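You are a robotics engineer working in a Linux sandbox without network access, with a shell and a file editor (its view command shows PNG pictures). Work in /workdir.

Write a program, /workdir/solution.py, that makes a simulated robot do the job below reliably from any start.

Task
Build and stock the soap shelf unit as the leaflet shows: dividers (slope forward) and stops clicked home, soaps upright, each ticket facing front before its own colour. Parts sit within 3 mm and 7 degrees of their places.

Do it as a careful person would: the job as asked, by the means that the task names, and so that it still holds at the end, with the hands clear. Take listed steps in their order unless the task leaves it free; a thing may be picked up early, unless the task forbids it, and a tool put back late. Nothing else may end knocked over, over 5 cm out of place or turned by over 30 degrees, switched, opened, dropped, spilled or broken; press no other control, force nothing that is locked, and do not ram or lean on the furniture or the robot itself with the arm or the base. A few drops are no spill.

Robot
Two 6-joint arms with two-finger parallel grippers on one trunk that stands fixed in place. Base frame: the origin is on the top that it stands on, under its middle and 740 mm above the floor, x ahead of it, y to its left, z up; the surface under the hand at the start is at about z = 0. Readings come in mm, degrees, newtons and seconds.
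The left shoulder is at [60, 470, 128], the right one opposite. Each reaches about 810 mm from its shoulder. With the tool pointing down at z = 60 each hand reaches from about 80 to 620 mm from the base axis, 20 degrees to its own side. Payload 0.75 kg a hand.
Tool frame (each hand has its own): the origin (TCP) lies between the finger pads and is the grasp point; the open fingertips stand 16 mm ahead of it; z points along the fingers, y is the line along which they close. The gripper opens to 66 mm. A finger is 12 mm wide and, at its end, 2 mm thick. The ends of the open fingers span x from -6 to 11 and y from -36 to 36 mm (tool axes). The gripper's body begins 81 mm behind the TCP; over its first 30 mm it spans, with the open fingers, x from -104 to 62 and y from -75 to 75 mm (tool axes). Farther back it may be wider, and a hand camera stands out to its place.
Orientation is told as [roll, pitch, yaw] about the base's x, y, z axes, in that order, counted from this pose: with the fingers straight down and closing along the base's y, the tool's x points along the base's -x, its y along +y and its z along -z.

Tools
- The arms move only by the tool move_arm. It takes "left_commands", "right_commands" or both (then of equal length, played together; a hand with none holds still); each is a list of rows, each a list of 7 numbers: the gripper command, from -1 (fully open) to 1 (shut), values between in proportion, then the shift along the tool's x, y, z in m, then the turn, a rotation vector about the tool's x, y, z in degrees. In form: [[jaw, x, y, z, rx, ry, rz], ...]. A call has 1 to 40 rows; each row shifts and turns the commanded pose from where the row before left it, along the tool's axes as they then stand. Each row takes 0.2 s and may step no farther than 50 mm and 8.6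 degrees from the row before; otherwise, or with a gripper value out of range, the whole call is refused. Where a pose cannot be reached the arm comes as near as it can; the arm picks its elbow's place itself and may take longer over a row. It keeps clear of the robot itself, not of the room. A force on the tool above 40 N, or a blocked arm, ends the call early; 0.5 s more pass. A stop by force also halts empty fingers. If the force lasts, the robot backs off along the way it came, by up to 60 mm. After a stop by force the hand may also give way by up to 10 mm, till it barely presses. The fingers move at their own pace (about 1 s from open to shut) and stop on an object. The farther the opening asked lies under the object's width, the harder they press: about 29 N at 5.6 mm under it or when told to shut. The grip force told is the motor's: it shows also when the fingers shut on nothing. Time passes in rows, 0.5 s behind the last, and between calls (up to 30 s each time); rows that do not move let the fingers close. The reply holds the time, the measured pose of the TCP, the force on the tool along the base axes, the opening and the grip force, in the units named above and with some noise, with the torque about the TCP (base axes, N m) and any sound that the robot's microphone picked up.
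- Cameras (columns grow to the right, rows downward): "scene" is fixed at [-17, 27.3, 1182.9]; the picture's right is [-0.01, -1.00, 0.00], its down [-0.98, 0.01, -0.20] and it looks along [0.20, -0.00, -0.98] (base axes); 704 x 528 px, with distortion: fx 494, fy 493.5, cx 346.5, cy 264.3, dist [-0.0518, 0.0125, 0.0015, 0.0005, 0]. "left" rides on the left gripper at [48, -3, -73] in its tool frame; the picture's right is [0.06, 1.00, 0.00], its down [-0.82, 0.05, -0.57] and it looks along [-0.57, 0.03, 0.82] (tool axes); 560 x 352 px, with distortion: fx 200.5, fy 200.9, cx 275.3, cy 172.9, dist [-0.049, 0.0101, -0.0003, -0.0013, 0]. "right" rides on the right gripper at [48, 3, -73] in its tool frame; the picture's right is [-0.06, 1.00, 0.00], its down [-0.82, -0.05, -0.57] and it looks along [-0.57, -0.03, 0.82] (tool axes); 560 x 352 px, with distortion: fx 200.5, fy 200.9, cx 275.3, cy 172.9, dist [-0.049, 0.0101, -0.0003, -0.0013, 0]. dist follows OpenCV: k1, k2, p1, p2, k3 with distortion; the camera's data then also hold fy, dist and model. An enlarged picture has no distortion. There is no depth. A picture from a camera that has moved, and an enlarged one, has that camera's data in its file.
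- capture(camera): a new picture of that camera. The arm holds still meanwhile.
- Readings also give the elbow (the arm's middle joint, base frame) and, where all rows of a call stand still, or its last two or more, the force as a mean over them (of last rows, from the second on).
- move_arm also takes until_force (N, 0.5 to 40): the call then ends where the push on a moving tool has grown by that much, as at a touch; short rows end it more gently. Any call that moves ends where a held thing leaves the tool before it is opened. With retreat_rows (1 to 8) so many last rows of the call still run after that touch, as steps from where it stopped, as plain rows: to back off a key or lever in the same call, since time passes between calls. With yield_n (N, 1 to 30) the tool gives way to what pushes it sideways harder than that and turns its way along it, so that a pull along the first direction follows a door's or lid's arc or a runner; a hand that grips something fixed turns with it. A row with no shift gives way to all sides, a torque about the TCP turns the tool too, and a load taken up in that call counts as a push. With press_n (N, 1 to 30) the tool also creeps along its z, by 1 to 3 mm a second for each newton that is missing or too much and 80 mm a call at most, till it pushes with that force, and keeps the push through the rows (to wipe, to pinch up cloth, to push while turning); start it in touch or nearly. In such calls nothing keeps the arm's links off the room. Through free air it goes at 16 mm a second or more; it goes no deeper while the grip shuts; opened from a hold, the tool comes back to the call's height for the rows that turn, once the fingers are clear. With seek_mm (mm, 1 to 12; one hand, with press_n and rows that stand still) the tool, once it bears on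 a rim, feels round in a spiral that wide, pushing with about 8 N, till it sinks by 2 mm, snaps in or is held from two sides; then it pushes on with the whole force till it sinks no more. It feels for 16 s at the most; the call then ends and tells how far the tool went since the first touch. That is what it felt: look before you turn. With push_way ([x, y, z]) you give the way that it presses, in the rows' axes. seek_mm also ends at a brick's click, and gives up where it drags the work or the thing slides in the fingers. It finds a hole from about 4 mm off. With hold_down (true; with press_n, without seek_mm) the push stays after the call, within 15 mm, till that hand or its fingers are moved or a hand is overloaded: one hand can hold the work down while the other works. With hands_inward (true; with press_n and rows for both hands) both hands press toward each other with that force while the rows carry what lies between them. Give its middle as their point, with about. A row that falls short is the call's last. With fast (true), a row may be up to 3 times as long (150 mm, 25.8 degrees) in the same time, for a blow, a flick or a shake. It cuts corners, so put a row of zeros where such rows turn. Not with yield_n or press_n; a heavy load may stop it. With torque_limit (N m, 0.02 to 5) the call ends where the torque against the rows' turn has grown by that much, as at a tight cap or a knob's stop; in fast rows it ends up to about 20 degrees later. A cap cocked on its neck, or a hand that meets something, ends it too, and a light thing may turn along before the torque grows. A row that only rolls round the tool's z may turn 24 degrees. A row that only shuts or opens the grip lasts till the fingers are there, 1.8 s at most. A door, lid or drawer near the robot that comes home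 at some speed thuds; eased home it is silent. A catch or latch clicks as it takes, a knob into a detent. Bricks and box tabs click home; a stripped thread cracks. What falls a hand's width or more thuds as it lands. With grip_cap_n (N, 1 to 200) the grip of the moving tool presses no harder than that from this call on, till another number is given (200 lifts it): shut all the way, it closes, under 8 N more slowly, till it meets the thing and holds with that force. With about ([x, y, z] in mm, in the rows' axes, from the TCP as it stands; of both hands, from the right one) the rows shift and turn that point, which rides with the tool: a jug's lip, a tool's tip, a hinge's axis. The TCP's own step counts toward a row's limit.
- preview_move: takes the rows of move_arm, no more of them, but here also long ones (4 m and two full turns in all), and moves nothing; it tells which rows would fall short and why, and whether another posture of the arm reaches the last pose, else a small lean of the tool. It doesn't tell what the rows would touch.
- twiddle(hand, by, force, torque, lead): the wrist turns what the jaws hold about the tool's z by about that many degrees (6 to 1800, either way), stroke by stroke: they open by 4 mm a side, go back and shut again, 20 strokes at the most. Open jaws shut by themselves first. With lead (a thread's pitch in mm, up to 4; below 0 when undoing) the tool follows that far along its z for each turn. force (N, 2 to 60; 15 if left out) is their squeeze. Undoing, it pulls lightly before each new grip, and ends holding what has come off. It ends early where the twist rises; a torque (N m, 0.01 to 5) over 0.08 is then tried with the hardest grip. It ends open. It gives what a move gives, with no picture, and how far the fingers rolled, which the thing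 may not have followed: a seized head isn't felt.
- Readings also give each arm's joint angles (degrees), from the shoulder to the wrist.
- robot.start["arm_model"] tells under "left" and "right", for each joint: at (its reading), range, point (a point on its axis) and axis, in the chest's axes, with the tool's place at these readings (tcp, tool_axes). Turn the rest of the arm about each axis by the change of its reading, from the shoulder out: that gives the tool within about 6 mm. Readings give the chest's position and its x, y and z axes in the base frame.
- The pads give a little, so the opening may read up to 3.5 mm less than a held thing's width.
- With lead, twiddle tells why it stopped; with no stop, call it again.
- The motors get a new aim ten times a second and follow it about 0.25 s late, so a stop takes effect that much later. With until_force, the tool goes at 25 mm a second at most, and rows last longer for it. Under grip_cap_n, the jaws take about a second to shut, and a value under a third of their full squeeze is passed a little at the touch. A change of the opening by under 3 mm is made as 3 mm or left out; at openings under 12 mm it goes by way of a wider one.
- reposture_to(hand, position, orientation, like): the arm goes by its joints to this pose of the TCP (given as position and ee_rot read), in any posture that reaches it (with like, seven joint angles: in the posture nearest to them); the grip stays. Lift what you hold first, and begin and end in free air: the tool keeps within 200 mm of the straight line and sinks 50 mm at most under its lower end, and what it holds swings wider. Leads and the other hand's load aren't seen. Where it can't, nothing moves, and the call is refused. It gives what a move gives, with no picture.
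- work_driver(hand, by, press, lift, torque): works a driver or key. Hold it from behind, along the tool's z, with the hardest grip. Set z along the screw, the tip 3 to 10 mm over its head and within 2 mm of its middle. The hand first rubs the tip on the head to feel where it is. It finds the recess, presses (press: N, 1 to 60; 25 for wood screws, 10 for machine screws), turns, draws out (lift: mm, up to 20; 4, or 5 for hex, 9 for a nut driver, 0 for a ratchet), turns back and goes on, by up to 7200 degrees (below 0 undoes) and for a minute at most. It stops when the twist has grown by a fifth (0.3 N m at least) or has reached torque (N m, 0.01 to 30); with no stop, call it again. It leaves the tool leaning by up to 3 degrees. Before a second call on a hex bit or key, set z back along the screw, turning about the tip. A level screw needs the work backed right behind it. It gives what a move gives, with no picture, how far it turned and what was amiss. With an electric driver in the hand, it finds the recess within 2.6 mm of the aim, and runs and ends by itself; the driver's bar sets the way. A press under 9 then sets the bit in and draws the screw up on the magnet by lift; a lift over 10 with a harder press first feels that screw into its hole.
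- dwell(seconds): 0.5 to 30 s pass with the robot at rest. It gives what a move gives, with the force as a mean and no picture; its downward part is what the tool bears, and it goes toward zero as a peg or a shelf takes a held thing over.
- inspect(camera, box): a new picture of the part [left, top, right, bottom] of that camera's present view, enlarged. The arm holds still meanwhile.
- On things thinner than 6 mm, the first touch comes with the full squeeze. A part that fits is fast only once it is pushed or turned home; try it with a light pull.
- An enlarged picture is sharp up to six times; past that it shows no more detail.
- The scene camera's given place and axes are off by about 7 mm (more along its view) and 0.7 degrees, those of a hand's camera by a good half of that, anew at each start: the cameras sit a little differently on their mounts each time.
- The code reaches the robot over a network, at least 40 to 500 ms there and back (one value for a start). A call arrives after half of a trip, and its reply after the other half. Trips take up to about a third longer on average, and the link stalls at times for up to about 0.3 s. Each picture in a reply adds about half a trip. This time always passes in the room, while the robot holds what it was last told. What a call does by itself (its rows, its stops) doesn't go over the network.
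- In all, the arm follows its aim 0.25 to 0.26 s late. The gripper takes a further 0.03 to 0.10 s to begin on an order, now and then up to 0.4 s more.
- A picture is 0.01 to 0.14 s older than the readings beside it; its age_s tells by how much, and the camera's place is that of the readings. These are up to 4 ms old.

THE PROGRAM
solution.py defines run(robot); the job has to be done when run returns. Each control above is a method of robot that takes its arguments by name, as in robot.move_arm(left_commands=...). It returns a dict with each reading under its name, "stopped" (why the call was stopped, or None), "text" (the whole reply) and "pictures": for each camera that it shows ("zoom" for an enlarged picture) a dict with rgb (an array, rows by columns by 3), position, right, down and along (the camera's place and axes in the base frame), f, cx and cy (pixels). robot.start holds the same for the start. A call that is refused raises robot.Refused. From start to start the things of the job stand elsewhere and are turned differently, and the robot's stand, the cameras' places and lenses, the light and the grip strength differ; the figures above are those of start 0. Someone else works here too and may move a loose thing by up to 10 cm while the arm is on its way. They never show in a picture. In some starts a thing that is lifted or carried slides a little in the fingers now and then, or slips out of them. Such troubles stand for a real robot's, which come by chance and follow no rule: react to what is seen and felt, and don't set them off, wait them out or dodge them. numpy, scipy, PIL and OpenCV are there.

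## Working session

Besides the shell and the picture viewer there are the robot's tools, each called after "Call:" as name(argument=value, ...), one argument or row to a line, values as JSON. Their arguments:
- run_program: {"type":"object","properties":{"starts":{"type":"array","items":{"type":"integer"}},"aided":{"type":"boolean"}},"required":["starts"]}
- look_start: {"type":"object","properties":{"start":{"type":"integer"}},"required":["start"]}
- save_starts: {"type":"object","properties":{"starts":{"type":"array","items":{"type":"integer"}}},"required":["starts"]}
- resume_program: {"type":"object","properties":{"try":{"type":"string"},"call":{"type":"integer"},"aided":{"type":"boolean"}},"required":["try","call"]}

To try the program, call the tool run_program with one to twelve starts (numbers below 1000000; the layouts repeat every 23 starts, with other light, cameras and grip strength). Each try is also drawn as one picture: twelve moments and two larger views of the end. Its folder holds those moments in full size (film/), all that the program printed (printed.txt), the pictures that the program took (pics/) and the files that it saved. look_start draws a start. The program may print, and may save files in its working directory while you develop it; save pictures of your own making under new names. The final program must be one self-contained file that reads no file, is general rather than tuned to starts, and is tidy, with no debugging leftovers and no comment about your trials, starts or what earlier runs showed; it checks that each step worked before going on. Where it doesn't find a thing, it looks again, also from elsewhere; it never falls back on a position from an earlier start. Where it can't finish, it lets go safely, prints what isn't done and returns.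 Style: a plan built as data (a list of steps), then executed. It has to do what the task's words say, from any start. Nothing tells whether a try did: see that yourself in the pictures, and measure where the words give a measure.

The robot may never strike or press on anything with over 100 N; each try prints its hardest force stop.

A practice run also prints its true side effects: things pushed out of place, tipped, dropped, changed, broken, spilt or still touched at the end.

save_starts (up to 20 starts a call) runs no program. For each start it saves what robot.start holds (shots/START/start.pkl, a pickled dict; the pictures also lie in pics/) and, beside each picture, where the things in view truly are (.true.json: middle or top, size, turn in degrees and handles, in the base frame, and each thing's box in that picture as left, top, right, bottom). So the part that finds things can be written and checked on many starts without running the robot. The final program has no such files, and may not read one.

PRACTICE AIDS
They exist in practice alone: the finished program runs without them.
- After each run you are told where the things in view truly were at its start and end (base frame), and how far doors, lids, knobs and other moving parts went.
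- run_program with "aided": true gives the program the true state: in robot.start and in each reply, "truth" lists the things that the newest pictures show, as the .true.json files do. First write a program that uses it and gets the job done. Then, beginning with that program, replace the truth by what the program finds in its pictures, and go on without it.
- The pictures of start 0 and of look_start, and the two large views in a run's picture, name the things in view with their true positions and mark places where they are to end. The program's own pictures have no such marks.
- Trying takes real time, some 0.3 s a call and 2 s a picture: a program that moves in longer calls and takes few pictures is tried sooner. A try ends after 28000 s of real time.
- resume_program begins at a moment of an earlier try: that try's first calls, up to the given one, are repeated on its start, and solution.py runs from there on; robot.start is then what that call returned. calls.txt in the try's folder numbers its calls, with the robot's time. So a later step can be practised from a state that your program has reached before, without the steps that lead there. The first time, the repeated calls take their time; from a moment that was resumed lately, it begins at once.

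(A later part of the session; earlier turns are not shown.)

```bash
cd /workdir && cat src/a_geometry.py src/b_picture.py src/c_models.py
```

```text
import collections
import contextlib
import functools
import itertools
import math
from dataclasses import dataclass, replace

import cv2
import numpy as np
from scipy.optimize import least_squares
from scipy.spatial import ConvexHull
from scipy.spatial.transform import Rotation


# ---------------------------------------------------------------- geometry (mm, degrees)

def turn(axis, degrees):
    """Rotation matrix about the coordinate axis 0, 1 or 2."""
    c, s = math.cos(math.radians(degrees)), math.sin(math.radians(degrees))
    i, j = (axis + 1) % 3, (axis + 2) % 3
    m = np.eye(3)
    m[i, i], m[i, j], m[j, i], m[j, j] = c, -s, s, c
    return m


def frame(position=(0, 0, 0), rotation=None):
    t = np.eye(4)
    t[:3, 3] = position
    if rotation is not None:
        t[:3, :3] = rotation
    return t


def flat(x, y, yaw=0.0, z=0.0):
    return frame((x, y, z), turn(2, yaw))


def inverse(t):
    return frame(-t[:3, :3].T @ t[:3, 3], t[:3, :3].T)


def apply(t, points):
    return np.asarray(points, float) @ t[:3, :3].T + t[:3, 3]


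def twist(six):
    """Frame from a shift and a rotation vector."""
    return frame(six[:3], cv2.Rodrigues(np.radians(np.asarray(six[3:], float)))[0])


def untwist(t):
    return np.r_[t[:3, 3], Rotation.from_matrix(t[:3, :3]).as_rotvec(degrees=True)]


def shifted(t, offset):
    return frame(t[:3, 3] + offset, t[:3, :3])


def yaw_of(t):
    return math.degrees(math.atan2(t[1, 0], t[0, 0]))


def levelled(t):
    return flat(t[0, 3], t[1, 3], yaw_of(t))


def slid_on_level(old, new, point):
    """The frame that comes nearest to `new` by shifting and turning `old` on the level, about a point of its own."""
    pivot = frame(apply(old, point))
    return pivot @ levelled(inverse(pivot) @ new @ inverse(old) @ pivot) @ inverse(pivot) @ old


def distance(a, b):
    return float(np.linalg.norm(a[:3, 3] - b[:3, 3]))


def unit(v):
    return v / np.maximum(np.linalg.norm(v, axis=-1, keepdims=True), 1e-9)


def between(a, b, share):
    step = untwist(inverse(a) @ b)
    return a @ twist(step * share)


DOWN = np.diag([-1.0, 1.0, -1.0])


# ---------------------------------------------------------------- arm kinematics

UPPER_ARM = np.array([60.0, 0.0, 300.0])
FOREARM = 300.0
HAND = 200.0
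JOINT_AXES = (2, 1, 1, 2, 1, 2)
JOINT_LOW = np.array([-172.0, -100.0, 4.0, -172.0, -102.0, -172.0])
JOINT_HIGH = np.array([172.0, 68.0, 174.0, 172.0, 123.0, 172.0])


def chain(shoulder, q):
    """Tool frame, joint points and joint axes for the joint angles q."""
    links = (None, UPPER_ARM, (0, 0, FOREARM), None, (0, 0, HAND), None)
    rotation, point = np.eye(3), np.array(shoulder, float)
    points, axes = [], []
    for axis, angle, link in zip(JOINT_AXES, q, links):
        points.append(point)
        axes.append(rotation[:, axis])
        rotation = rotation @ turn(axis, angle)
        if link is not None:
            point = point + rotation @ link
    return frame(point, rotation), np.array(points), np.array(axes)


def joints_for(shoulder, tool):
    """Joint angles (elbow up, wrist unflipped) of a tool frame; out of reach, the elbow is straight."""
    wrist = tool[:3, 3] - HAND * tool[:3, 2] - shoulder
    upper, span = np.linalg.norm(UPPER_ARM), np.linalg.norm(wrist)
    bend = (span ** 2 - upper ** 2 - FOREARM ** 2) / (2 * upper * FOREARM)
    bend = math.acos(np.clip(bend, -1, 1))
    crook = math.atan2(UPPER_ARM[0], UPPER_ARM[2])
    lean = math.atan2(math.hypot(wrist[0], wrist[1]), wrist[2])
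    lean -= math.atan2(FOREARM * math.sin(bend), upper + FOREARM * math.cos(bend))
    q = np.degrees([math.atan2(wrist[1], wrist[0]), lean - crook, bend + crook])
    m = (turn(2, q[0]) @ turn(1, q[1] + q[2])).T @ tool[:3, :3]
    hand = (math.atan2(m[1, 2], m[0, 2]), math.acos(np.clip(m[2, 2], -1, 1)), math.atan2(m[2, 1], -m[2, 0]))
    return np.r_[q, np.degrees(hand)]
# ---------------------------------------------------------------- pictures

class Picture:
    """A picture with its lens and its camera's frame as read."""

    def __init__(self, data):
        self.rgb = np.ascontiguousarray(data["rgb"], dtype=np.uint8)
        axes = np.array([data["right"], data["down"], data["along"]], float).T
        self.pose = frame(data["position"], Rotation.from_matrix(axes).as_matrix())
        self.focal = np.array([data["f"], data.get("fy", data["f"])], float)
        self.centre = np.array([data["cx"], data["cy"]], float)
        self.lens = np.array(data.get("dist", np.zeros(5)), float)
        self.size = np.array(self.rgb.shape[1::-1])
        self.tones = tones_of(self.rgb)

    def project(self, points):
        """Pixels of points given in the camera's frame."""
        depth = np.maximum(points[..., 2], 1e-3)
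        x, y = np.clip(points[..., 0] / depth, -3, 3), np.clip(points[..., 1] / depth, -3, 3)
        k1, k2, p1, p2, k3 = self.lens
        r = x * x + y * y
        swell = 1 + r * (k1 + r * (k2 + r * k3))
        bent = (x * swell + 2 * p1 * x * y + p2 * (r + 2 * x * x), y * swell + 2 * p2 * x * y + p1 * (r + 2 * y * y))
        return np.stack(bent, -1) * self.focal + self.centre

    def rays(self, pixels):
        """Directions, in the camera's frame, of pixels."""
        pixels = np.asarray(pixels, float)
        rays = np.concatenate([(pixels - self.centre) / self.focal, np.ones(pixels.shape[:-1] + (1,))], -1)
        for _ in range(8 if self.lens.any() else 0):
            rays[..., :2] += (pixels - self.project(rays)) / self.focal
        return rays

    def holds(self, pixels, margin=2.0):
        return np.all((pixels >= margin) & (pixels <= self.size - 1 - margin), -1)

    def likeness(self):
        """For each colour, how surely each pixel has it (0 to 1), with the camera's cast taken out."""
        warm, green = (self.tones[..., i] / (self.tones[..., 0] + 5) for i in (1, 2))
        grey = (np.abs(warm) < 0.35) & (np.abs(green) < 0.12)
        if grey.mean() > 0.1:
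            warm, green = warm - np.median(warm[grey]), green - np.median(green[grey])
        level = 1 - ramp(np.abs(green), 0.1, 0.2)
        return {"green": ramp(green - 0.3 * np.abs(warm), 0.05, 0.2), "pink": ramp(-green - 0.12 * np.abs(warm), 0.04, 0.14),
                "orange": ramp(warm, 0.3, 0.6) * level, "wood": ramp(warm, 0.15, 0.35) * level}

    def glare(self):
        """How surely each pixel is too bright to have a colour (0 to 1)."""
        return ramp(self.tones[..., 0] / np.percentile(self.tones[..., 0], 70), 1.2, 1.5)

    def sample(self, pixels, image=None):
        """Values of an image (the tones by default) at pixels of any array shape."""
        image = self.tones if image is None else image
        spots = np.asarray(pixels, np.float32).reshape(-1, 2)
        padded = np.zeros((-(-len(spots) // 512) * 512 or 512, 2), np.float32)
        padded[:len(spots)] = spots
        found = cv2.remap(image, padded.reshape(-1, 512, 2), None, cv2.INTER_LINEAR, borderMode=cv2.BORDER_REPLICATE)
        return found.reshape((-1,) + image.shape[2:])[:len(spots)].reshape(np.shape(pixels)[:-1] + image.shape[2:])


def ramp(values, zero, one):
    return np.clip((values - zero) / (one - zero), 0, 1).astype(np.float32)


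def tones_of(rgb):
    """Brightness and two colour channels: warm and green."""
    r, g, b = np.moveaxis(rgb.astype(np.float32) + 4, -1, 0)
    return np.dstack([(r + g + b) / 3, r - b, g - (r + b) / 2])


@dataclass
class Grid:
    """A level grid of cells in some frame: rows run along x, columns along y."""
    low: tuple
    high: tuple
    step: float

    def points(self, z):
        x, y = (np.arange(a, b + 1e-6, self.step) for a, b in zip(self.low, self.high))
        x, y = np.meshgrid(x, y, indexing="ij")
        return np.dstack([x, y, np.full_like(x, z)])

    def place(self, row, column):
        return self.low[0] + row * self.step, self.low[1] + column * self.step


def from_above(picture, camera, grid, z, image=None):
    """The picture laid on a level plane, and the cells that it covers."""
    points = apply(inverse(camera), grid.points(z))
    pixels = picture.project(points)
    return picture.sample(pixels, image), picture.holds(pixels) & (points[..., 2] > 10)


def best_match(image, grid, pattern, yaws, reach, within=np.inf):
    """Score and level frame at which a pattern (a function of x, y) agrees best with a laid-out image."""
    half = int(reach / grid.step)
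    offsets = np.arange(-half, half + 1) * grid.step
    x, y = np.meshgrid(offsets, offsets, indexing="ij")
    padded = cv2.copyMakeBorder(image.astype(np.float32), half, half, half, half, cv2.BORDER_CONSTANT, value=0)
    outside = np.linalg.norm(grid.points(0.0), axis=-1) > within
    best = (-np.inf, None)
    for yaw in yaws:
        c, s = math.cos(math.radians(yaw)), math.sin(math.radians(yaw))
        scores = cv2.matchTemplate(padded, pattern(c * x + s * y, c * y - s * x).astype(np.float32), cv2.TM_CCORR)
        scores[outside] = -np.inf
        row, column = np.unravel_index(np.argmax(scores), scores.shape)
        if scores[row, column] > best[0]:
            best = (float(scores[row, column]), flat(*grid.place(row, column), yaw))
    return best
# ---------------------------------------------------------------- shapes of the things

# Rough tones (log brightness against the table, warm, green) of each material's top and side.
TONES = {
    "table": ((0.0, -0.1, 0.0), (0.0, -0.1, 0.0)),
    "base": ((0.0, -0.15, 0.0), (-0.9, 0.1, 0.2)),
    "slot": ((-1.5, -0.1, 0.0), (-1.5, -0.1, 0.0)),
    "wood": ((0.15, 0.65, 0.0), (-0.5, 0.7, 0.0)),
    "white": ((0.75, 0.0, 0.0), (0.0, 0.15, 0.0)),
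    "band": ((0.0, -0.1, 0.0), (0.0, -0.1, 0.0)),
    "grey": ((0.5, -0.1, 0.0), (-0.25, 0.1, 0.0)),
    "dark": ((-0.35, -0.1, 0.0), (-1.0, 0.1, 0.0)),
    "green": ((0.2, 0.1, 0.55), (-0.6, 0.15, 0.8)),
    "pink": ((0.5, 0.35, -0.4), (-0.25, 0.45, -0.55)),
    "orange": ((0.4, 1.05, 0.0), (-0.35, 1.4, -0.05)),
    "black": ((-1.3, 0.0, 0.0), (-1.3, 0.0, 0.0)),
    "unsure": ((-2.0, 0.0, 0.0), (-2.0, 0.0, 0.0)),
}
TONE_INDEX = {name: 2 * i for i, name in enumerate(TONES)}
COLOURS = ("green", "pink", "orange")
CHAMFER = 1.2


def contrast_between(one, other):
    """How the tones rise across an edge between two (material, face). Coloured things are told by colour alone."""
    a, b = (math.exp(TONES[name][face][0]) * np.r_[1, TONES[name][face][1:]] for name, face in (one, other))
    rise = (a - b) / (a[0] + b[0]) * (2, 3, 3)
    if one[0] == other[0]:
        return unit(rise) * (one[0] in ("base", "wood"))
    if one[0] in COLOURS or other[0] in COLOURS:
        return 1.3 * unit(np.r_[0, a[1:] / a[0] - b[1:] / b[0]])
    return unit(rise) * (np.linalg.norm(rise) > 0.3)


FACES = list(itertools.product(TONES, (0, 1)))
CONTRASTS = np.array([[contrast_between(one, other) for other in FACES] for one in FACES], np.float32)


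class Solid:
    """A convex body with its faces, and points along its edges."""

    def __init__(self, corners, material, slots=(), spacing=1.5, edges=True):
        self.corners = np.array(corners, float)
        self.slots = np.array(slots, float).reshape(-1, 4)
        self.planes = np.unique(np.round(ConvexHull(self.corners).equations, 6) + 0.0, axis=0)
        self.tones = TONE_INDEX[material] + (self.planes[:, 2] < 0.5)
        on = np.abs(self.corners @ self.planes[:, :3].T + self.planes[:, 3]) < 1e-2
        count = len(self.corners) if edges else 0
        lines = [(self.corners[i], self.corners[j]) for i in range(count) for j in range(i) if (on[i] & on[j]).sum() > 1]
        self.directions = np.unique(np.round([unit(b - a) for a, b in lines], 3).reshape(-1, 3), axis=0)
        top = self.corners[:, 2].max()
        for x, y, half_x, half_y in self.slots:
            for wider in (0, CHAMFER):
                rim = [np.array([x + i * (half_x + wider), y + j * (half_y + wider), top - CHAMFER + wider])
                       for i, j in ((1, 1), (1, -1), (-1, -1), (-1, 1))]
                lines += [(rim[i], rim[i - 1]) for i in range(4)]
        points, ways, numbers = [np.zeros((0, 3))], [np.zeros((0, 3))], [np.zeros(0, int)]
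        for number, (a, b) in enumerate(lines):
            count = max(4, int(np.linalg.norm(b - a) / spacing))
            points.append(a + (b - a) * ((np.arange(count) + 0.5) / count)[:, None])
            ways.append(np.tile(unit(b - a), (count, 1)))
            numbers.append(np.full(count, number))
        self.points, self.ways, self.lines = (np.concatenate(part) for part in (points, ways, numbers))

    def hit(self, origin, rays):
        """Ray lengths to the surface (inf on a miss) and the tones found there."""
        slope = rays @ self.planes[:, :3].T
        slope[np.abs(slope) < 1e-9] = 1e-9
        length = -(self.planes[:, :3] @ origin + self.planes[:, 3]) / slope
        entry = np.where(slope < 0, length, -np.inf)
        face, near = entry.argmax(1), entry.max(1)
        near = np.where((near < np.where(slope > 0, length, np.inf).min(1)) & (near > 0), near, np.inf)
        tones = self.tones[face]
        if len(self.slots):
            deeper = near + CHAMFER / np.maximum(-rays[:, 2], 1e-3)
            entered = self.in_slot(origin + rays * np.minimum(near, 1e6)[:, None], CHAMFER)
            sunk = entered & self.in_slot(origin + rays * np.minimum(deeper, 1e6)[:, None], 0)
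            near, tones = np.where(entered, deeper, near), np.where(sunk, TONE_INDEX["slot"], tones)
        return near, tones

    def in_slot(self, points, wider):
        return np.all(np.abs(points[:, None, :2] - self.slots[:, :2]) < self.slots[:, 2:] + wider, -1).any(1)


def block(xs, ys, zs, material, **options):
    return Solid([(x, y, z) for x in xs for y in ys for z in zs], material, **options)


@dataclass(frozen=True, eq=False)
class Shape:
    """A part's body. Its frame lies in the middle of its foot: x across its faces, z up."""
    kind: str
    material: str
    solids: tuple
    thickness: float
    length: float
    height: float

    @property
    def clicks(self):
        return self.kind not in ("ticket", "soap")

    @property
    def middle(self):
        return np.array([0.0, 0.0, self.height / 2])


def plate_shape(kind, material, thickness, length, height, *extras):
    body = block((-thickness / 2, thickness / 2), (-length / 2, length / 2), (0, height), material)
    return Shape(kind, material, (body,) + extras, thickness, length, height)


DIVIDER_OUTLINE = ((-50, 0), (50, 0), (50, 30), (14, 58), (-46, 58), (-50, 54))
DIVIDER = Shape("divider", "white", (Solid([(x, y, z) for x in (-2, 2) for y, z in DIVIDER_OUTLINE], "white"),), 4, 100, 58)
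FRONT_STOP = plate_shape("front stop", "grey", 4, 48, 34)
RIB = Solid([(x, y, z) for y in (-1.5, 1.5) for x, z in ((2, 10), (16, 10), (2, 40))], "dark")
BACK_STOP = plate_shape("back stop", "dark", 4, 36, 60, RIB)
TICKETS = {colour: plate_shape("ticket", colour, 3, 48, 34) for colour in COLOURS}
SOAP_BANDS = tuple(block(xs, (-26.6, 26.6), (0.3, 16), "band") for xs in ((-13.35, -13.1), (13.1, 13.35)))
SOAPS = {colour: Shape("soap", colour, (block((-13.3, 13.3), (-26.7, 26.7), (0.2, 83.7), colour),) + SOAP_BANDS, 27, 54, 84)
         for colour in COLOURS}

TABLE = block((-3000, 3000), (-3000, 3000), (-50, 0), "table", edges=False)

# The base's frame lies on the table under its middle, x toward its back, y to the left.
DECK = 18.0
SLOT_FLOOR = 9.0
LANES = (64.0, 0.0, -64.0)
DIVIDER_YS = (96.0, 32.0, -32.0, -96.0)
DIVIDER_X, BACK_STOP_X, FRONT_STOP_X, TICKET_X = 9.1, 33.2, -28.0, -57.1
RIM = 0.3
BASE_SLOTS = [(DIVIDER_X, y, 50 + RIM, 2 + RIM) for y in DIVIDER_YS] + [
    (x, y, shape.thickness / 2 + RIM, shape.length / 2 + RIM) for y in LANES
    for x, shape in ((BACK_STOP_X, BACK_STOP), (FRONT_STOP_X, FRONT_STOP), (TICKET_X, TICKETS["green"]))]
BASE = block((-72, 72), (-112, 112), (0, DECK), "base", slots=BASE_SLOTS)

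# The rack's frame lies on the table under its middle ticket, x toward the dividers.
RACK_TOP, RACK_FLOOR = 14.0, 6.0
RACK = block((-17, 255), (-98, 98), (0, RACK_TOP), "wood", spacing=2.5)
RACK_DIVIDER_XS = (130.0, 166.0, 202.0, 238.0)
RACK_FRONT_STOP_X, RACK_BACK_STOP_X = 40.0, 80.0


def wedge(material, *sections, **options):
    """Convex body through rectangles (z, xs, ys)."""
    return Solid([(x, y, z) for z, xs, ys in sections for x in xs for y in ys], material, **options)


# The hand in the tool's frame: one finger with the grip shut, and the body behind the fingers.
TIP = 16.0
FINGER_END, FINGER_WAIST = (TIP, (-1.1, 9.1), (0, 1.4)), (-24, (-14.8, 17.2), (3.9, 19.5))
FINGER_ROOT = wedge("unsure", (-22, (-15, 18), (3.7, 20)), (-50, (-27, 28), (6.5, 37)), (-81, (-27, 28), (9, 42)), spacing=4)
FINGER_SEEN = (wedge("black", FINGER_END, FINGER_WAIST, spacing=1.0), FINGER_ROOT)
FINGER = (wedge("unsure", (TIP, (-6, 10), (-0.4, 2.2)), (-24, (-16, 18), (3.3, 20.3)), spacing=3), FINGER_ROOT)
HAND_BODY = (block((-45, 62), (-75, 75), (-220, -81), "unsure", spacing=50),
             block((-104, -45), (-30, 30), (-150, -81), "unsure", spacing=50),
             block((34, 62), (-16, 16), (-81, -66), "unsure", spacing=50))
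PINCH = np.array([3.0, 0.0, 12.0])


def fingers(opening, solids=FINGER):
    """Both fingers as (solid, frame in the tool)."""
    sides = frame((0, opening / 2, 0)), frame((0, -opening / 2, 0), np.diag([1.0, -1.0, 1.0]))
    return [(solid, side) for side in sides for solid in solids]


def hand(opening):
    return fingers(opening) + [(solid, np.eye(4)) for solid in HAND_BODY]


def placed(shape, pose):
    return [(solid, pose) for solid in shape.solids]


def moved(t, bodies):
    return [(solid, t @ pose) for solid, pose in bodies]


def gap(body, other):
    """The widest gap between two convex bodies along any axis that could part them."""
    (a, b), t = (body[0], other[0]), inverse(other[1]) @ body[1]
    crossed = np.cross((a.directions @ t[:3, :3].T)[:, None], b.directions).reshape(-1, 3)
    axes = np.vstack([a.planes[:, :3] @ t[:3, :3].T, b.planes[:, :3], unit(crossed[np.abs(crossed).max(1) > 0.05])])
    first, second = apply(t, a.corners) @ axes.T, b.corners @ axes.T
    return np.maximum(first.min(0) - second.max(0), second.min(0) - first.max(0)).max()


class Obstacles:
    """Bodies to keep clear of."""

    def __init__(self, bodies):
        self.bodies = bodies
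        corners = [apply(pose, solid.corners) for solid, pose in bodies]
        self.low, self.high = np.array([c.min(0) for c in corners]), np.array([c.max(0) for c in corners])

    def clearance(self, bodies, enough):
        """The least gap to some moving bodies, or `enough` where it is wider."""
        for solid, pose in bodies:
            corners = apply(pose, solid.corners)
            apart = np.maximum(self.low - corners.max(0), corners.min(0) - self.high).max(1)
            for index in np.flatnonzero(apart < enough):
                enough = min(enough, gap((solid, pose), self.bodies[index]))
        return enough


def cast(rays, bodies):
    """Lengths and tones of what the camera's rays meet first among bodies in the camera's frame."""
    nearest, tones = np.full(len(rays), np.inf), np.zeros(len(rays), int)
    for solid, pose in bodies:
        length, tone = solid.hit(-pose[:3, 3] @ pose[:3, :3], rays @ pose[:3, :3])
        closer = length < nearest
        nearest[closer], tones[closer] = length[closer], tone[closer]
    return nearest, tones
```

```bash
cd /workdir && cat src/d_fitting.py src/e_survey.py src/f_finding.py
```

```text
# ---------------------------------------------------------------- fitting shapes to a picture

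@dataclass
class Edges:
    """Points on a model's edges that a picture should show; a contrast of zero means either way."""
    points: np.ndarray
    ways: np.ndarray
    lines: np.ndarray
    contrast: np.ndarray
    outline: np.ndarray


@dataclass
class Fit:
    """A model's frame in the camera, what the picture tells of it, and how many of its edge points were seen:
    their number, their share, and their share among those that would move if the frame were wrong."""
    pose: np.ndarray
    information: np.ndarray
    seen: int = 0
    share: float = 0.0
    proof: float = 0.0


def normals_of(picture, pose, points, ways):
    pixels = picture.project(apply(pose, points))
    along = unit(picture.project(apply(pose, points + 0.2 * ways)) - pixels)
    return pixels, np.stack([-along[:, 1], along[:, 0]], 1)


def visible_edges(picture, pose, model, scenery, screens):
    """The model's edge points in view. Scenery (model's frame) and screens (camera's) only hide."""
    points = np.concatenate([apply(t, solid.points) for solid, t in model])
    ways = np.concatenate([solid.ways @ t[:3, :3].T for solid, t in model])
    lines = np.concatenate([solid.lines + 200 * i for i, (solid, _) in enumerate(model)])
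    seen = apply(pose, points)
    pixels, normals = normals_of(picture, pose, points, ways)
    keep = (seen[:, 2] > 20) & picture.holds(pixels, 4) & (np.abs(np.sum(unit(seen) * (ways @ pose[:3, :3].T), 1)) < 0.97)
    points, ways, lines, seen, pixels, normals = (a[keep] for a in (points, ways, lines, seen, pixels, normals))
    bodies = moved(pose, model + scenery) + screens
    distance = np.linalg.norm(seen, axis=1)
    keep = cast(unit(seen), bodies)[0] > distance - 0.3
    points, ways, lines, seen, pixels, normals = (a[keep] for a in (points, ways, lines, seen, pixels, normals))
    side = normals * (0.25 * picture.focal[0] / seen[:, 2])[:, None]
    (one, ahead), (other, behind) = (cast(unit(picture.rays(pixels + s)), bodies) for s in (side, -side))
    outline = np.maximum(one, other) > np.minimum(one, other) + 4
    keep = (ahead != behind) & (np.maximum(ahead, behind) < TONE_INDEX["unsure"])
    return Edges(points[keep], ways[keep], lines[keep], CONTRASTS[ahead, behind][keep], outline[keep])


def edge_responses(picture, pose, edges, reach):
    """For each point, how well the picture shows its edge at offsets along its normal."""
    pixels, normals = normals_of(picture, pose, edges.points, edges.ways)
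    offsets = np.arange(-math.ceil(reach) - 1.5, math.ceil(reach) + 1.6, 0.5)
    spots = pixels[:, None] + normals[:, None] * offsets[:, None]
    along = np.stack([normals[:, 1], -normals[:, 0]], 1)[:, None]
    profile = sum(picture.sample(spots + k * along) for k in (-1, 0, 1)) / 3
    profile = (profile[:, :-2] + profile[:, 1:-1] + profile[:, 2:]) / 3
    ahead, behind = profile[:, 4:], profile[:, :-4]
    light = cv2.blur(profile[..., 0], (31, 1), borderType=cv2.BORDER_REPLICATE)
    rise = (ahead - behind) / (light[:, 2:-2, None] + 3)
    rise = np.where(edges.contrast.any(1)[:, None], np.einsum("noc,nc->no", rise, edges.contrast),
                    np.linalg.norm(rise, axis=2))
    return pixels, normals, offsets[3:-3], rise * picture.holds(spots[:, 3:-3], 1.5)


def edge_peaks(offsets, rise, reach):
    """Offset and strength of the best edge on each normal; near ones count for more."""
    peak = (rise[:, 1:-1] >= rise[:, :-2]) & (rise[:, 1:-1] > rise[:, 2:])
    worth = np.sqrt(np.clip(rise[:, 1:-1], 0, 0.6)) * peak * np.exp(-0.5 * (offsets[1:-1] / reach) ** 2)
    best, row = worth.argmax(1), np.arange(len(rise))
    before, at, after = rise[row, best], rise[row, best + 1], rise[row, best + 2]
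    fine = 0.25 * (before - after) / np.minimum(before - 2 * at + after, -1e-6)
    return offsets[best + 1] + np.clip(fine, -0.25, 0.25), np.where(worth[row, best] > 0, at, 0.0)


def edge_slopes(picture, pose, points, normals):
    """Pixels that each point moves along its normal per mm and degree of the model."""
    seen = apply(pose, points)
    pixels = picture.project(seen)
    slope = np.stack([np.sum((picture.project(seen + 0.01 * pose[:3, i]) - pixels) * normals, 1) for i in range(3)], 1) * 100
    return np.hstack([slope, np.radians(np.cross(points, slope))])


def line_shares(edges):
    """The points of one edge err together, so a long edge counts for less than its length."""
    return 1 / (1 + np.bincount(edges.lines)[edges.lines] / 4)


def search_edges(picture, pose, edges, doubt):
    """The frame, among those that the doubt allows along its three loosest ways, in which most edges are shown."""
    if len(edges.points) < 6:
        return pose
    shares, root = line_shares(edges) * np.where(edges.outline, 1, 0.25), np.linalg.cholesky(doubt)
    slopes = edge_slopes(picture, pose, edges.points, normals_of(picture, pose, edges.points, edges.ways)[1])
    ways = root @ np.linalg.svd(slopes @ root * np.sqrt(shares)[:, None], full_matrices=False)[2][:3].T
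    moves = slopes @ ways
    shares *= np.sqrt(np.linalg.norm(moves, axis=1))
    widest = 2.5 * np.abs(moves).max(0)
    counts = np.clip(widest / 1.2, 1, 13).astype(int)
    trials = np.stack(np.meshgrid(*(np.linspace(-2.5, 2.5, 2 * count + 1) for count in counts)), -1).reshape(-1, 3)
    _, _, offsets, rise = edge_responses(picture, pose, edges, min(widest.sum(), 90))
    worth = np.sqrt(np.clip(rise - 0.03, 0, 0.5)).astype(np.float32)
    worth = cv2.dilate(worth, np.ones((1, 2 * int((widest / counts).max() / 1.5) + 1))) * (shares / shares.sum())[:, None]
    scores = -0.004 * np.sum(trials ** 2, 1)
    for row, move in zip(worth, moves):
        scores += row.take(np.rint(2 * (trials @ move - offsets[0])).astype(int), mode="clip")
    return pose @ twist(ways @ trials[np.argmax(scores)])


def fit_edges(picture, guess, doubt, model, scenery=(), screens=(), reaches=(4, 3, 2, 1.5), start=None):
    """Fit a model's frame in the camera to the picture; doubt is the covariance of the guess."""
    pose, prior = start, np.linalg.inv(doubt)
    if start is None:
        pose = search_edges(picture, guess, visible_edges(picture, guess, model, list(scenery), list(screens)), doubt)
        reaches = np.multiply(reaches, max(1.0, picture.focal[0] / np.linalg.norm(guess[:3, 3]) / 2.5))
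    for round_, reach in enumerate(reaches):
        if round_ % 2 == 0:
            edges = visible_edges(picture, pose, model, list(scenery), list(screens))
        if len(edges.points) < 6:
            return Fit(guess, np.zeros((6, 6)))
        pixels, normals, offsets, rise = edge_responses(picture, pose, edges, reach)
        found, strength = edge_peaks(offsets, rise, reach)
        slopes = edge_slopes(picture, pose, edges.points, normals)
        blur = 0.25 + 0.1 * picture.focal[0] / apply(pose, edges.points)[:, 2]
        trust = np.clip((strength - 0.04) / 0.2, 0, 1) / blur ** 2 * line_shares(edges)
        off, step = untwist(inverse(guess) @ pose), np.zeros(6)
        for scale in (reach, reach, reach / 1.5, reach / 2, reach / 2):
            miss = found - slopes @ step
            weight = trust / (1 + (miss / (scale * np.maximum(blur / 0.5, 1))) ** 2) ** 2
            information = slopes.T @ (slopes * weight[:, None])
            step = np.linalg.solve(information + prior, slopes.T @ (weight * found) - prior @ off)
        pose = pose @ twist(step)
        good = (np.abs(found - slopes @ step) < 2.5 * blur) & (strength > 0.08)
    plain = 0.2 + edges.contrast.any(1)
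    telling = plain * line_shares(edges) * np.sqrt(np.sum(slopes @ doubt * slopes, 1))
    return Fit(pose, information, int(good.sum()), np.average(good, weights=plain), np.average(good, weights=telling))


def reaches_for(picture, guess, doubt):
    """How many pixels to search on each side of an edge, round by round."""
    reach = np.clip(3 * math.sqrt(np.trace(doubt[:3, :3])) * picture.focal[0] / np.linalg.norm(guess[:3, 3]), 4, 20)
    return (reach, reach, reach / 1.5, reach / 2, 3, 2, 1.5, 1.5) if reach > 5 else (4, 3, 2, 1.5)


def spread(shift, angle):
    """Covariance of a frame from the spreads of its three shifts and three turns."""
    return np.diag(np.r_[np.broadcast_to(shift, 3), np.broadcast_to(angle, 3)].astype(float) ** 2)


def adjoint(t):
    """Matrix that carries a small motion (mm, degrees) of frame t into the frame that t is given in."""
    r = t[:3, :3]
    return np.block([[r, np.radians(np.cross(t[:3, 3], r.T).T)], [np.zeros((3, 3)), r]])


def carried(doubt, t):
    a = adjoint(t)
    return a @ doubt @ a.T
# ---------------------------------------------------------------- calibration of arms and cameras

SIDES = ("left", "right")


def tool_reading(reply, side):
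    rotation = Rotation.from_euler("xyz", reply[side + "_ee_rot"], degrees=True).as_matrix()
    return frame(reply[side + "_position"], rotation @ DOWN)


def gravity_torques(shoulder, q):
    """Rough load on each joint from the arm's own weight, in N m."""
    tool, points, axes = chain(shoulder, q)
    masses = ((1, (points[1] + points[2]) / 2, 0.8), (2, 0.6 * points[2] + 0.4 * points[3], 0.8),
              (5, points[4] + 70 * tool[:3, 2], 1.0))
    torques = np.zeros(6)
    for last, centre, kilograms in masses:
        lever = (centre - points) / 1000
        torques[:last + 1] += (9.81 * kilograms * (axes[:, 1] * lever[:, 0] - axes[:, 0] * lever[:, 1]))[:last + 1]
    return torques


class Survey:
    """Joint offsets, camera mounts and fixture frames, estimated together from all fits so far."""

    ARM_SPREAD = [1.5, 1.5, 1.5, 4, 3, 3] + [1e-3, 0.1, 0.15, 0.3, 0.3, 1e-3] + [3, 3, 4, 0.4, 0.4, 0.4]
    UNMODELLED = spread(0.3, 0.1)
    FIRST = {"left": 0, "right": 18, "scene": 36, "base": 42, "rack": 45}

    def __init__(self, start):
        chest = np.array(start["chest position"], float)
        self.shoulders = {side: chest + start["arm_model"][side]["point"][1] for side in SIDES}
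        self.mounts = {side: inverse(tool_reading(start, side)) @ Picture(start["pictures"][side]).pose for side in SIDES}
        self.doubt = np.diag(np.square(2 * self.ARM_SPREAD + [6, 6, 9, 0.6, 0.6, 0.6] + 6 * [1]))
        self.values = np.zeros(len(self.doubt))
        self.fixtures = set()
        self.fold()

    def fold(self):
        """Let the estimate as it stands replace the sightings behind it."""
        self.anchor, self.firmness, self.sightings = self.values.copy(), np.linalg.inv(self.doubt), []

    def loosen(self, name, shift, angle):
        """Allow for a fixture having moved."""
        own = self.FIRST[name] + np.arange(3)
        self.doubt[own, own] += np.square([shift, shift, angle])
        self.fold()

    def set_fixture(self, name, pose):
        self.fixtures.add(name)
        self.values[self.FIRST[name]:][:3] = pose[0, 3], pose[1, 3], yaw_of(pose)
        self.loosen(name, 25.0, 4.0)

    def state(self):
        return self.values.copy(), self.doubt.copy(), set(self.fixtures)

    def restore(self, state):
        self.values, self.doubt, self.fixtures = state
        self.fold()

    def fixture(self, name):
        return flat(*self.values[self.FIRST[name]:][:3])

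    def true_joints(self, side, q):
        own = self.values[self.FIRST[side]:]
        return q + own[:6] + own[6:12] * gravity_torques(self.shoulders[side], q)

    def tool(self, side, q):
        """Where the tool truly is when the joints read q."""
        return chain(self.shoulders[side], self.true_joints(side, q))[0]

    def joints(self, side, tool):
        """The joint readings at which the tool truly is at this frame."""
        true = joints_for(self.shoulders[side], tool)
        return 2 * true - self.true_joints(side, true)

    def mount(self, side):
        first = self.FIRST[side]
        return self.mounts[side] @ twist(self.values[first + 12:first + 18])

    def stance(self, camera, picture):
        """What the readings say of a picture's camera: its frame, or its arm's joints and their loads."""
        if camera == "scene":
            return picture.pose
        q = joints_for(self.shoulders[camera], picture.pose @ inverse(self.mounts[camera]))
        return q, gravity_torques(self.shoulders[camera], q)

    def viewpoint(self, camera, stance):
        """A camera's true frame, and how each estimated value moves it."""
        first, slopes = self.FIRST[camera], np.zeros((6, len(self.values)))
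        if camera == "scene":
            pose = stance @ twist(self.values[first:first + 6])
            slopes[:, first:first + 6] = adjoint(pose)
            return pose, slopes
        q, load = stance
        own = self.values[first:]
        tool, points, axes = chain(self.shoulders[camera], q + own[:6] + own[6:12] * load)
        pose = tool @ self.mount(camera)
        screws = np.vstack([np.radians(np.cross(points, axes)).T, axes.T])
        slopes[:, first:first + 18] = np.hstack([screws, screws * load, adjoint(pose)])
        return pose, slopes

    def camera(self, camera, picture):
        return self.viewpoint(camera, self.stance(camera, picture))[0]

    def expected(self, camera, stance, name):
        """The frame of a fixture (or of the fingers) in the camera, and its slopes."""
        if name == "fingers":
            first, slopes = self.FIRST[camera], np.zeros((6, len(self.values)))
            slopes[:, first + 12:first + 18] = -adjoint(self.mount(camera))
            return inverse(self.mount(camera)), slopes
        pose, slopes = self.viewpoint(camera, stance)
        standing, first = self.fixture(name), self.FIRST[name]
        slopes = -adjoint(inverse(standing)) @ slopes
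        slopes[:2, first:first + 2], slopes[5, first + 2] = standing[:2, :2].T, 1
        return inverse(pose) @ standing, slopes

    def predict(self, camera, picture, name):
        """The frame in the camera at which to look for a fixture (or the fingers), and its doubt."""
        pose, slopes = self.expected(camera, self.stance(camera, picture), name)
        return pose, slopes @ self.doubt @ slopes.T + self.UNMODELLED

    def add(self, camera, picture, name, fit):
        if len(self.sightings) >= 20:
            self.fold()
        floor = spread(0.15, 0.2) if name == "fingers" else self.UNMODELLED
        weight = np.linalg.solve(np.eye(6) + fit.information @ floor / 2, fit.information / 2)
        self.sightings.append((camera, self.stance(camera, picture), name, inverse(fit.pose), weight))
        self.solve(robust=False)
        self.solve(robust=True)

    def solve(self, robust):
        matrix, pull = self.firmness.copy(), self.firmness @ (self.anchor - self.values)
        for camera, stance, name, seen, weight in self.sightings:
            pose, slopes = self.expected(camera, stance, name)
            miss = untwist(seen @ pose)
            if robust:
                weight = weight / (1 + miss @ weight @ miss / 30)
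            matrix += slopes.T @ weight @ slopes
            pull -= slopes.T @ weight @ miss
        self.doubt = np.linalg.inv(matrix)
        self.values = self.values + self.doubt @ pull
# ---------------------------------------------------------------- finding things roughly

BENCH = Grid((-40, -640), (640, 560), 2.0)

# A soap stands, lies on its face or lies on its side.
RESTS = [[flat(0, 0, yaw, z) @ frame(rotation=lie) for yaw in range(0, yaws, 10)]
         for lie, z, yaws in ((np.eye(3), 0, 180), (turn(1, 90), 13.5, 360), (turn(0, 90), 27, 360))]


def contrast_pattern(inside, around):
    return inside / inside.sum() - around / around.sum()


def slot_pattern(x, y):
    slots = np.any([(abs(x - a) < w + 0.5) & (abs(y - b) < n + 0.5) for a, b, w, n in BASE.slots], 0)
    return contrast_pattern(slots, (abs(x) < 70) & (abs(y) < 110) & ~slots)


def board_pattern(x, y):
    (x0, y0), (x1, y1) = RACK.corners.min(0)[:2], RACK.corners.max(0)[:2]
    outside = np.maximum(np.maximum(x0 - x, x - x1), np.maximum(y0 - y, y - y1))
    return contrast_pattern((outside < 0) & (outside > -25), (outside > 0) & (outside < 20))


def find_base(picture, camera, grid, yaws, within=np.inf, screens=()):
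    """Score and frame of the base's pattern of dark slots."""
    light, covered = from_above(picture, camera, grid, DECK, picture.tones[..., 0])
    rays = unit(apply(inverse(camera), grid.points(DECK))).reshape(-1, 3)
    covered &= np.isinf(cast(rays, screens)[0]).reshape(covered.shape)
    light = np.log(np.where(covered, light, np.median(light))).astype(np.float32)
    dark = np.clip(cv2.morphologyEx(light, cv2.MORPH_BLACKHAT, np.ones((7, 7))), 0, 0.6)
    return best_match(dark * covered, grid, slot_pattern, yaws, 135, within)


def find_rack(picture, camera):
    """Score and frame of a wooden board of the rack's size."""
    grid = Grid(BENCH.low, BENCH.high, 4.0)
    wood, covered = from_above(picture, camera, grid, RACK_TOP, picture.likeness["wood"])
    return best_match(wood * covered, grid, board_pattern, np.arange(-30, 31, 2), 300)


def outline(picture, pose, solid):
    """Corner pixels of a convex body's outline; pose is its frame in the camera."""
    return cv2.convexHull(picture.project(apply(pose, solid.corners)).astype(np.float32))[:, 0]


def filled(polygon, size):
    mask = np.zeros(size[::-1], np.uint8)
    return cv2.fillConvexPoly(mask, np.round(polygon * 16).astype(np.int32), 1, shift=4).astype(np.float32)


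def point_at(picture, camera, pixel, z):
    """The point at height z that a pixel shows."""
    ray = camera[:3, :3] @ picture.rays(pixel)
    return camera[:3, 3] + ray * (z - camera[2, 3]) / min(ray[2], -1e-3)


def match_soap(picture, camera, image, pixel, shape, rests):
    """Gain, fill and frame of the rest, near a pixel, in which a soap's coloured part covers most of an image."""
    best = (-np.inf, 0.0, None)
    for rest in rests:
        middle = apply(rest, shape.middle)
        pose = inverse(camera) @ shifted(rest, point_at(picture, camera, pixel, middle[2]) - middle)
        polygon = outline(picture, pose, shape.solids[0])
        corner, size = np.floor(polygon.min(0)), np.ceil(np.ptp(polygon, axis=0)).astype(int) + 2
        if size.max() > picture.size.max():
            continue
        pattern, room = filled(polygon - corner, size), int(size.max() * 0.4)
        for band in shape.solids[1:]:
            if band.corners[0, 0] * inverse(pose)[0, 3] > band.corners[0, 0] ** 2:
                pattern *= 1 - filled(outline(picture, pose, band) - corner, size)
        window = cv2.warpAffine(2 * image - 1, np.c_[np.eye(2), room - corner], tuple(size + 2 * room), borderValue=-0.3)
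        _, gain, _, spot = cv2.minMaxLoc(cv2.matchTemplate(window, pattern, cv2.TM_CCORR))
        if gain > best[0]:
            place = point_at(picture, camera, pixel + np.subtract(spot, room), middle[2])
            best = (gain, (gain / max(pattern.sum(), 1) + 1) / 2, shifted(rest, place - middle))
    return best


def soap_middle(picture, camera, image, pixel, shape):
    """Climb from a pixel to the middle of the best soap-sized patch thereabouts."""
    for _ in range(4):
        _, _, pose = match_soap(picture, camera, image, pixel, shape, RESTS[0][::3] + RESTS[1][:18:3])
        last, pixel = pixel, pixel if pose is None else picture.project(apply(inverse(camera) @ pose, shape.middle))
        if np.linalg.norm(pixel - last) < 4:
            break
    return pixel


def soap_patches(picture, camera, image, shape):
    """For each patch of a colour that a soap would fill, its best frame in each way of resting."""
    image, untried, found = image.copy(), image.copy(), []
    for _ in range(10):
        _, strength, _, spot = cv2.minMaxLoc(cv2.blur(untried, (9, 9)))
        if strength < 0.55:
            break
        cv2.circle(untried, spot, 8, 0, -1)
        pixel = soap_middle(picture, camera, image, np.array(spot, float), shape)
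        matches = [match for rests in RESTS if (match := match_soap(picture, camera, image, pixel, shape, rests))[2] is not None]
        if not matches:
            continue
        _, fill, pose = max(matches, key=lambda match: match[0])
        polygon = outline(picture, inverse(camera) @ pose, shape.solids[0])
        inside, near, far = (filled(polygon.mean(0) + (polygon - polygon.mean(0)) * k, picture.size) for k in (1, 1.2, 1.6))
        untried *= 1 - near
        if fill > 0.62 and np.sum(image * (far - near)) < 0.4 * np.sum(far - near):
            found.append([pose for _, _, pose in matches])
            image *= 1 - inside
    return found
```

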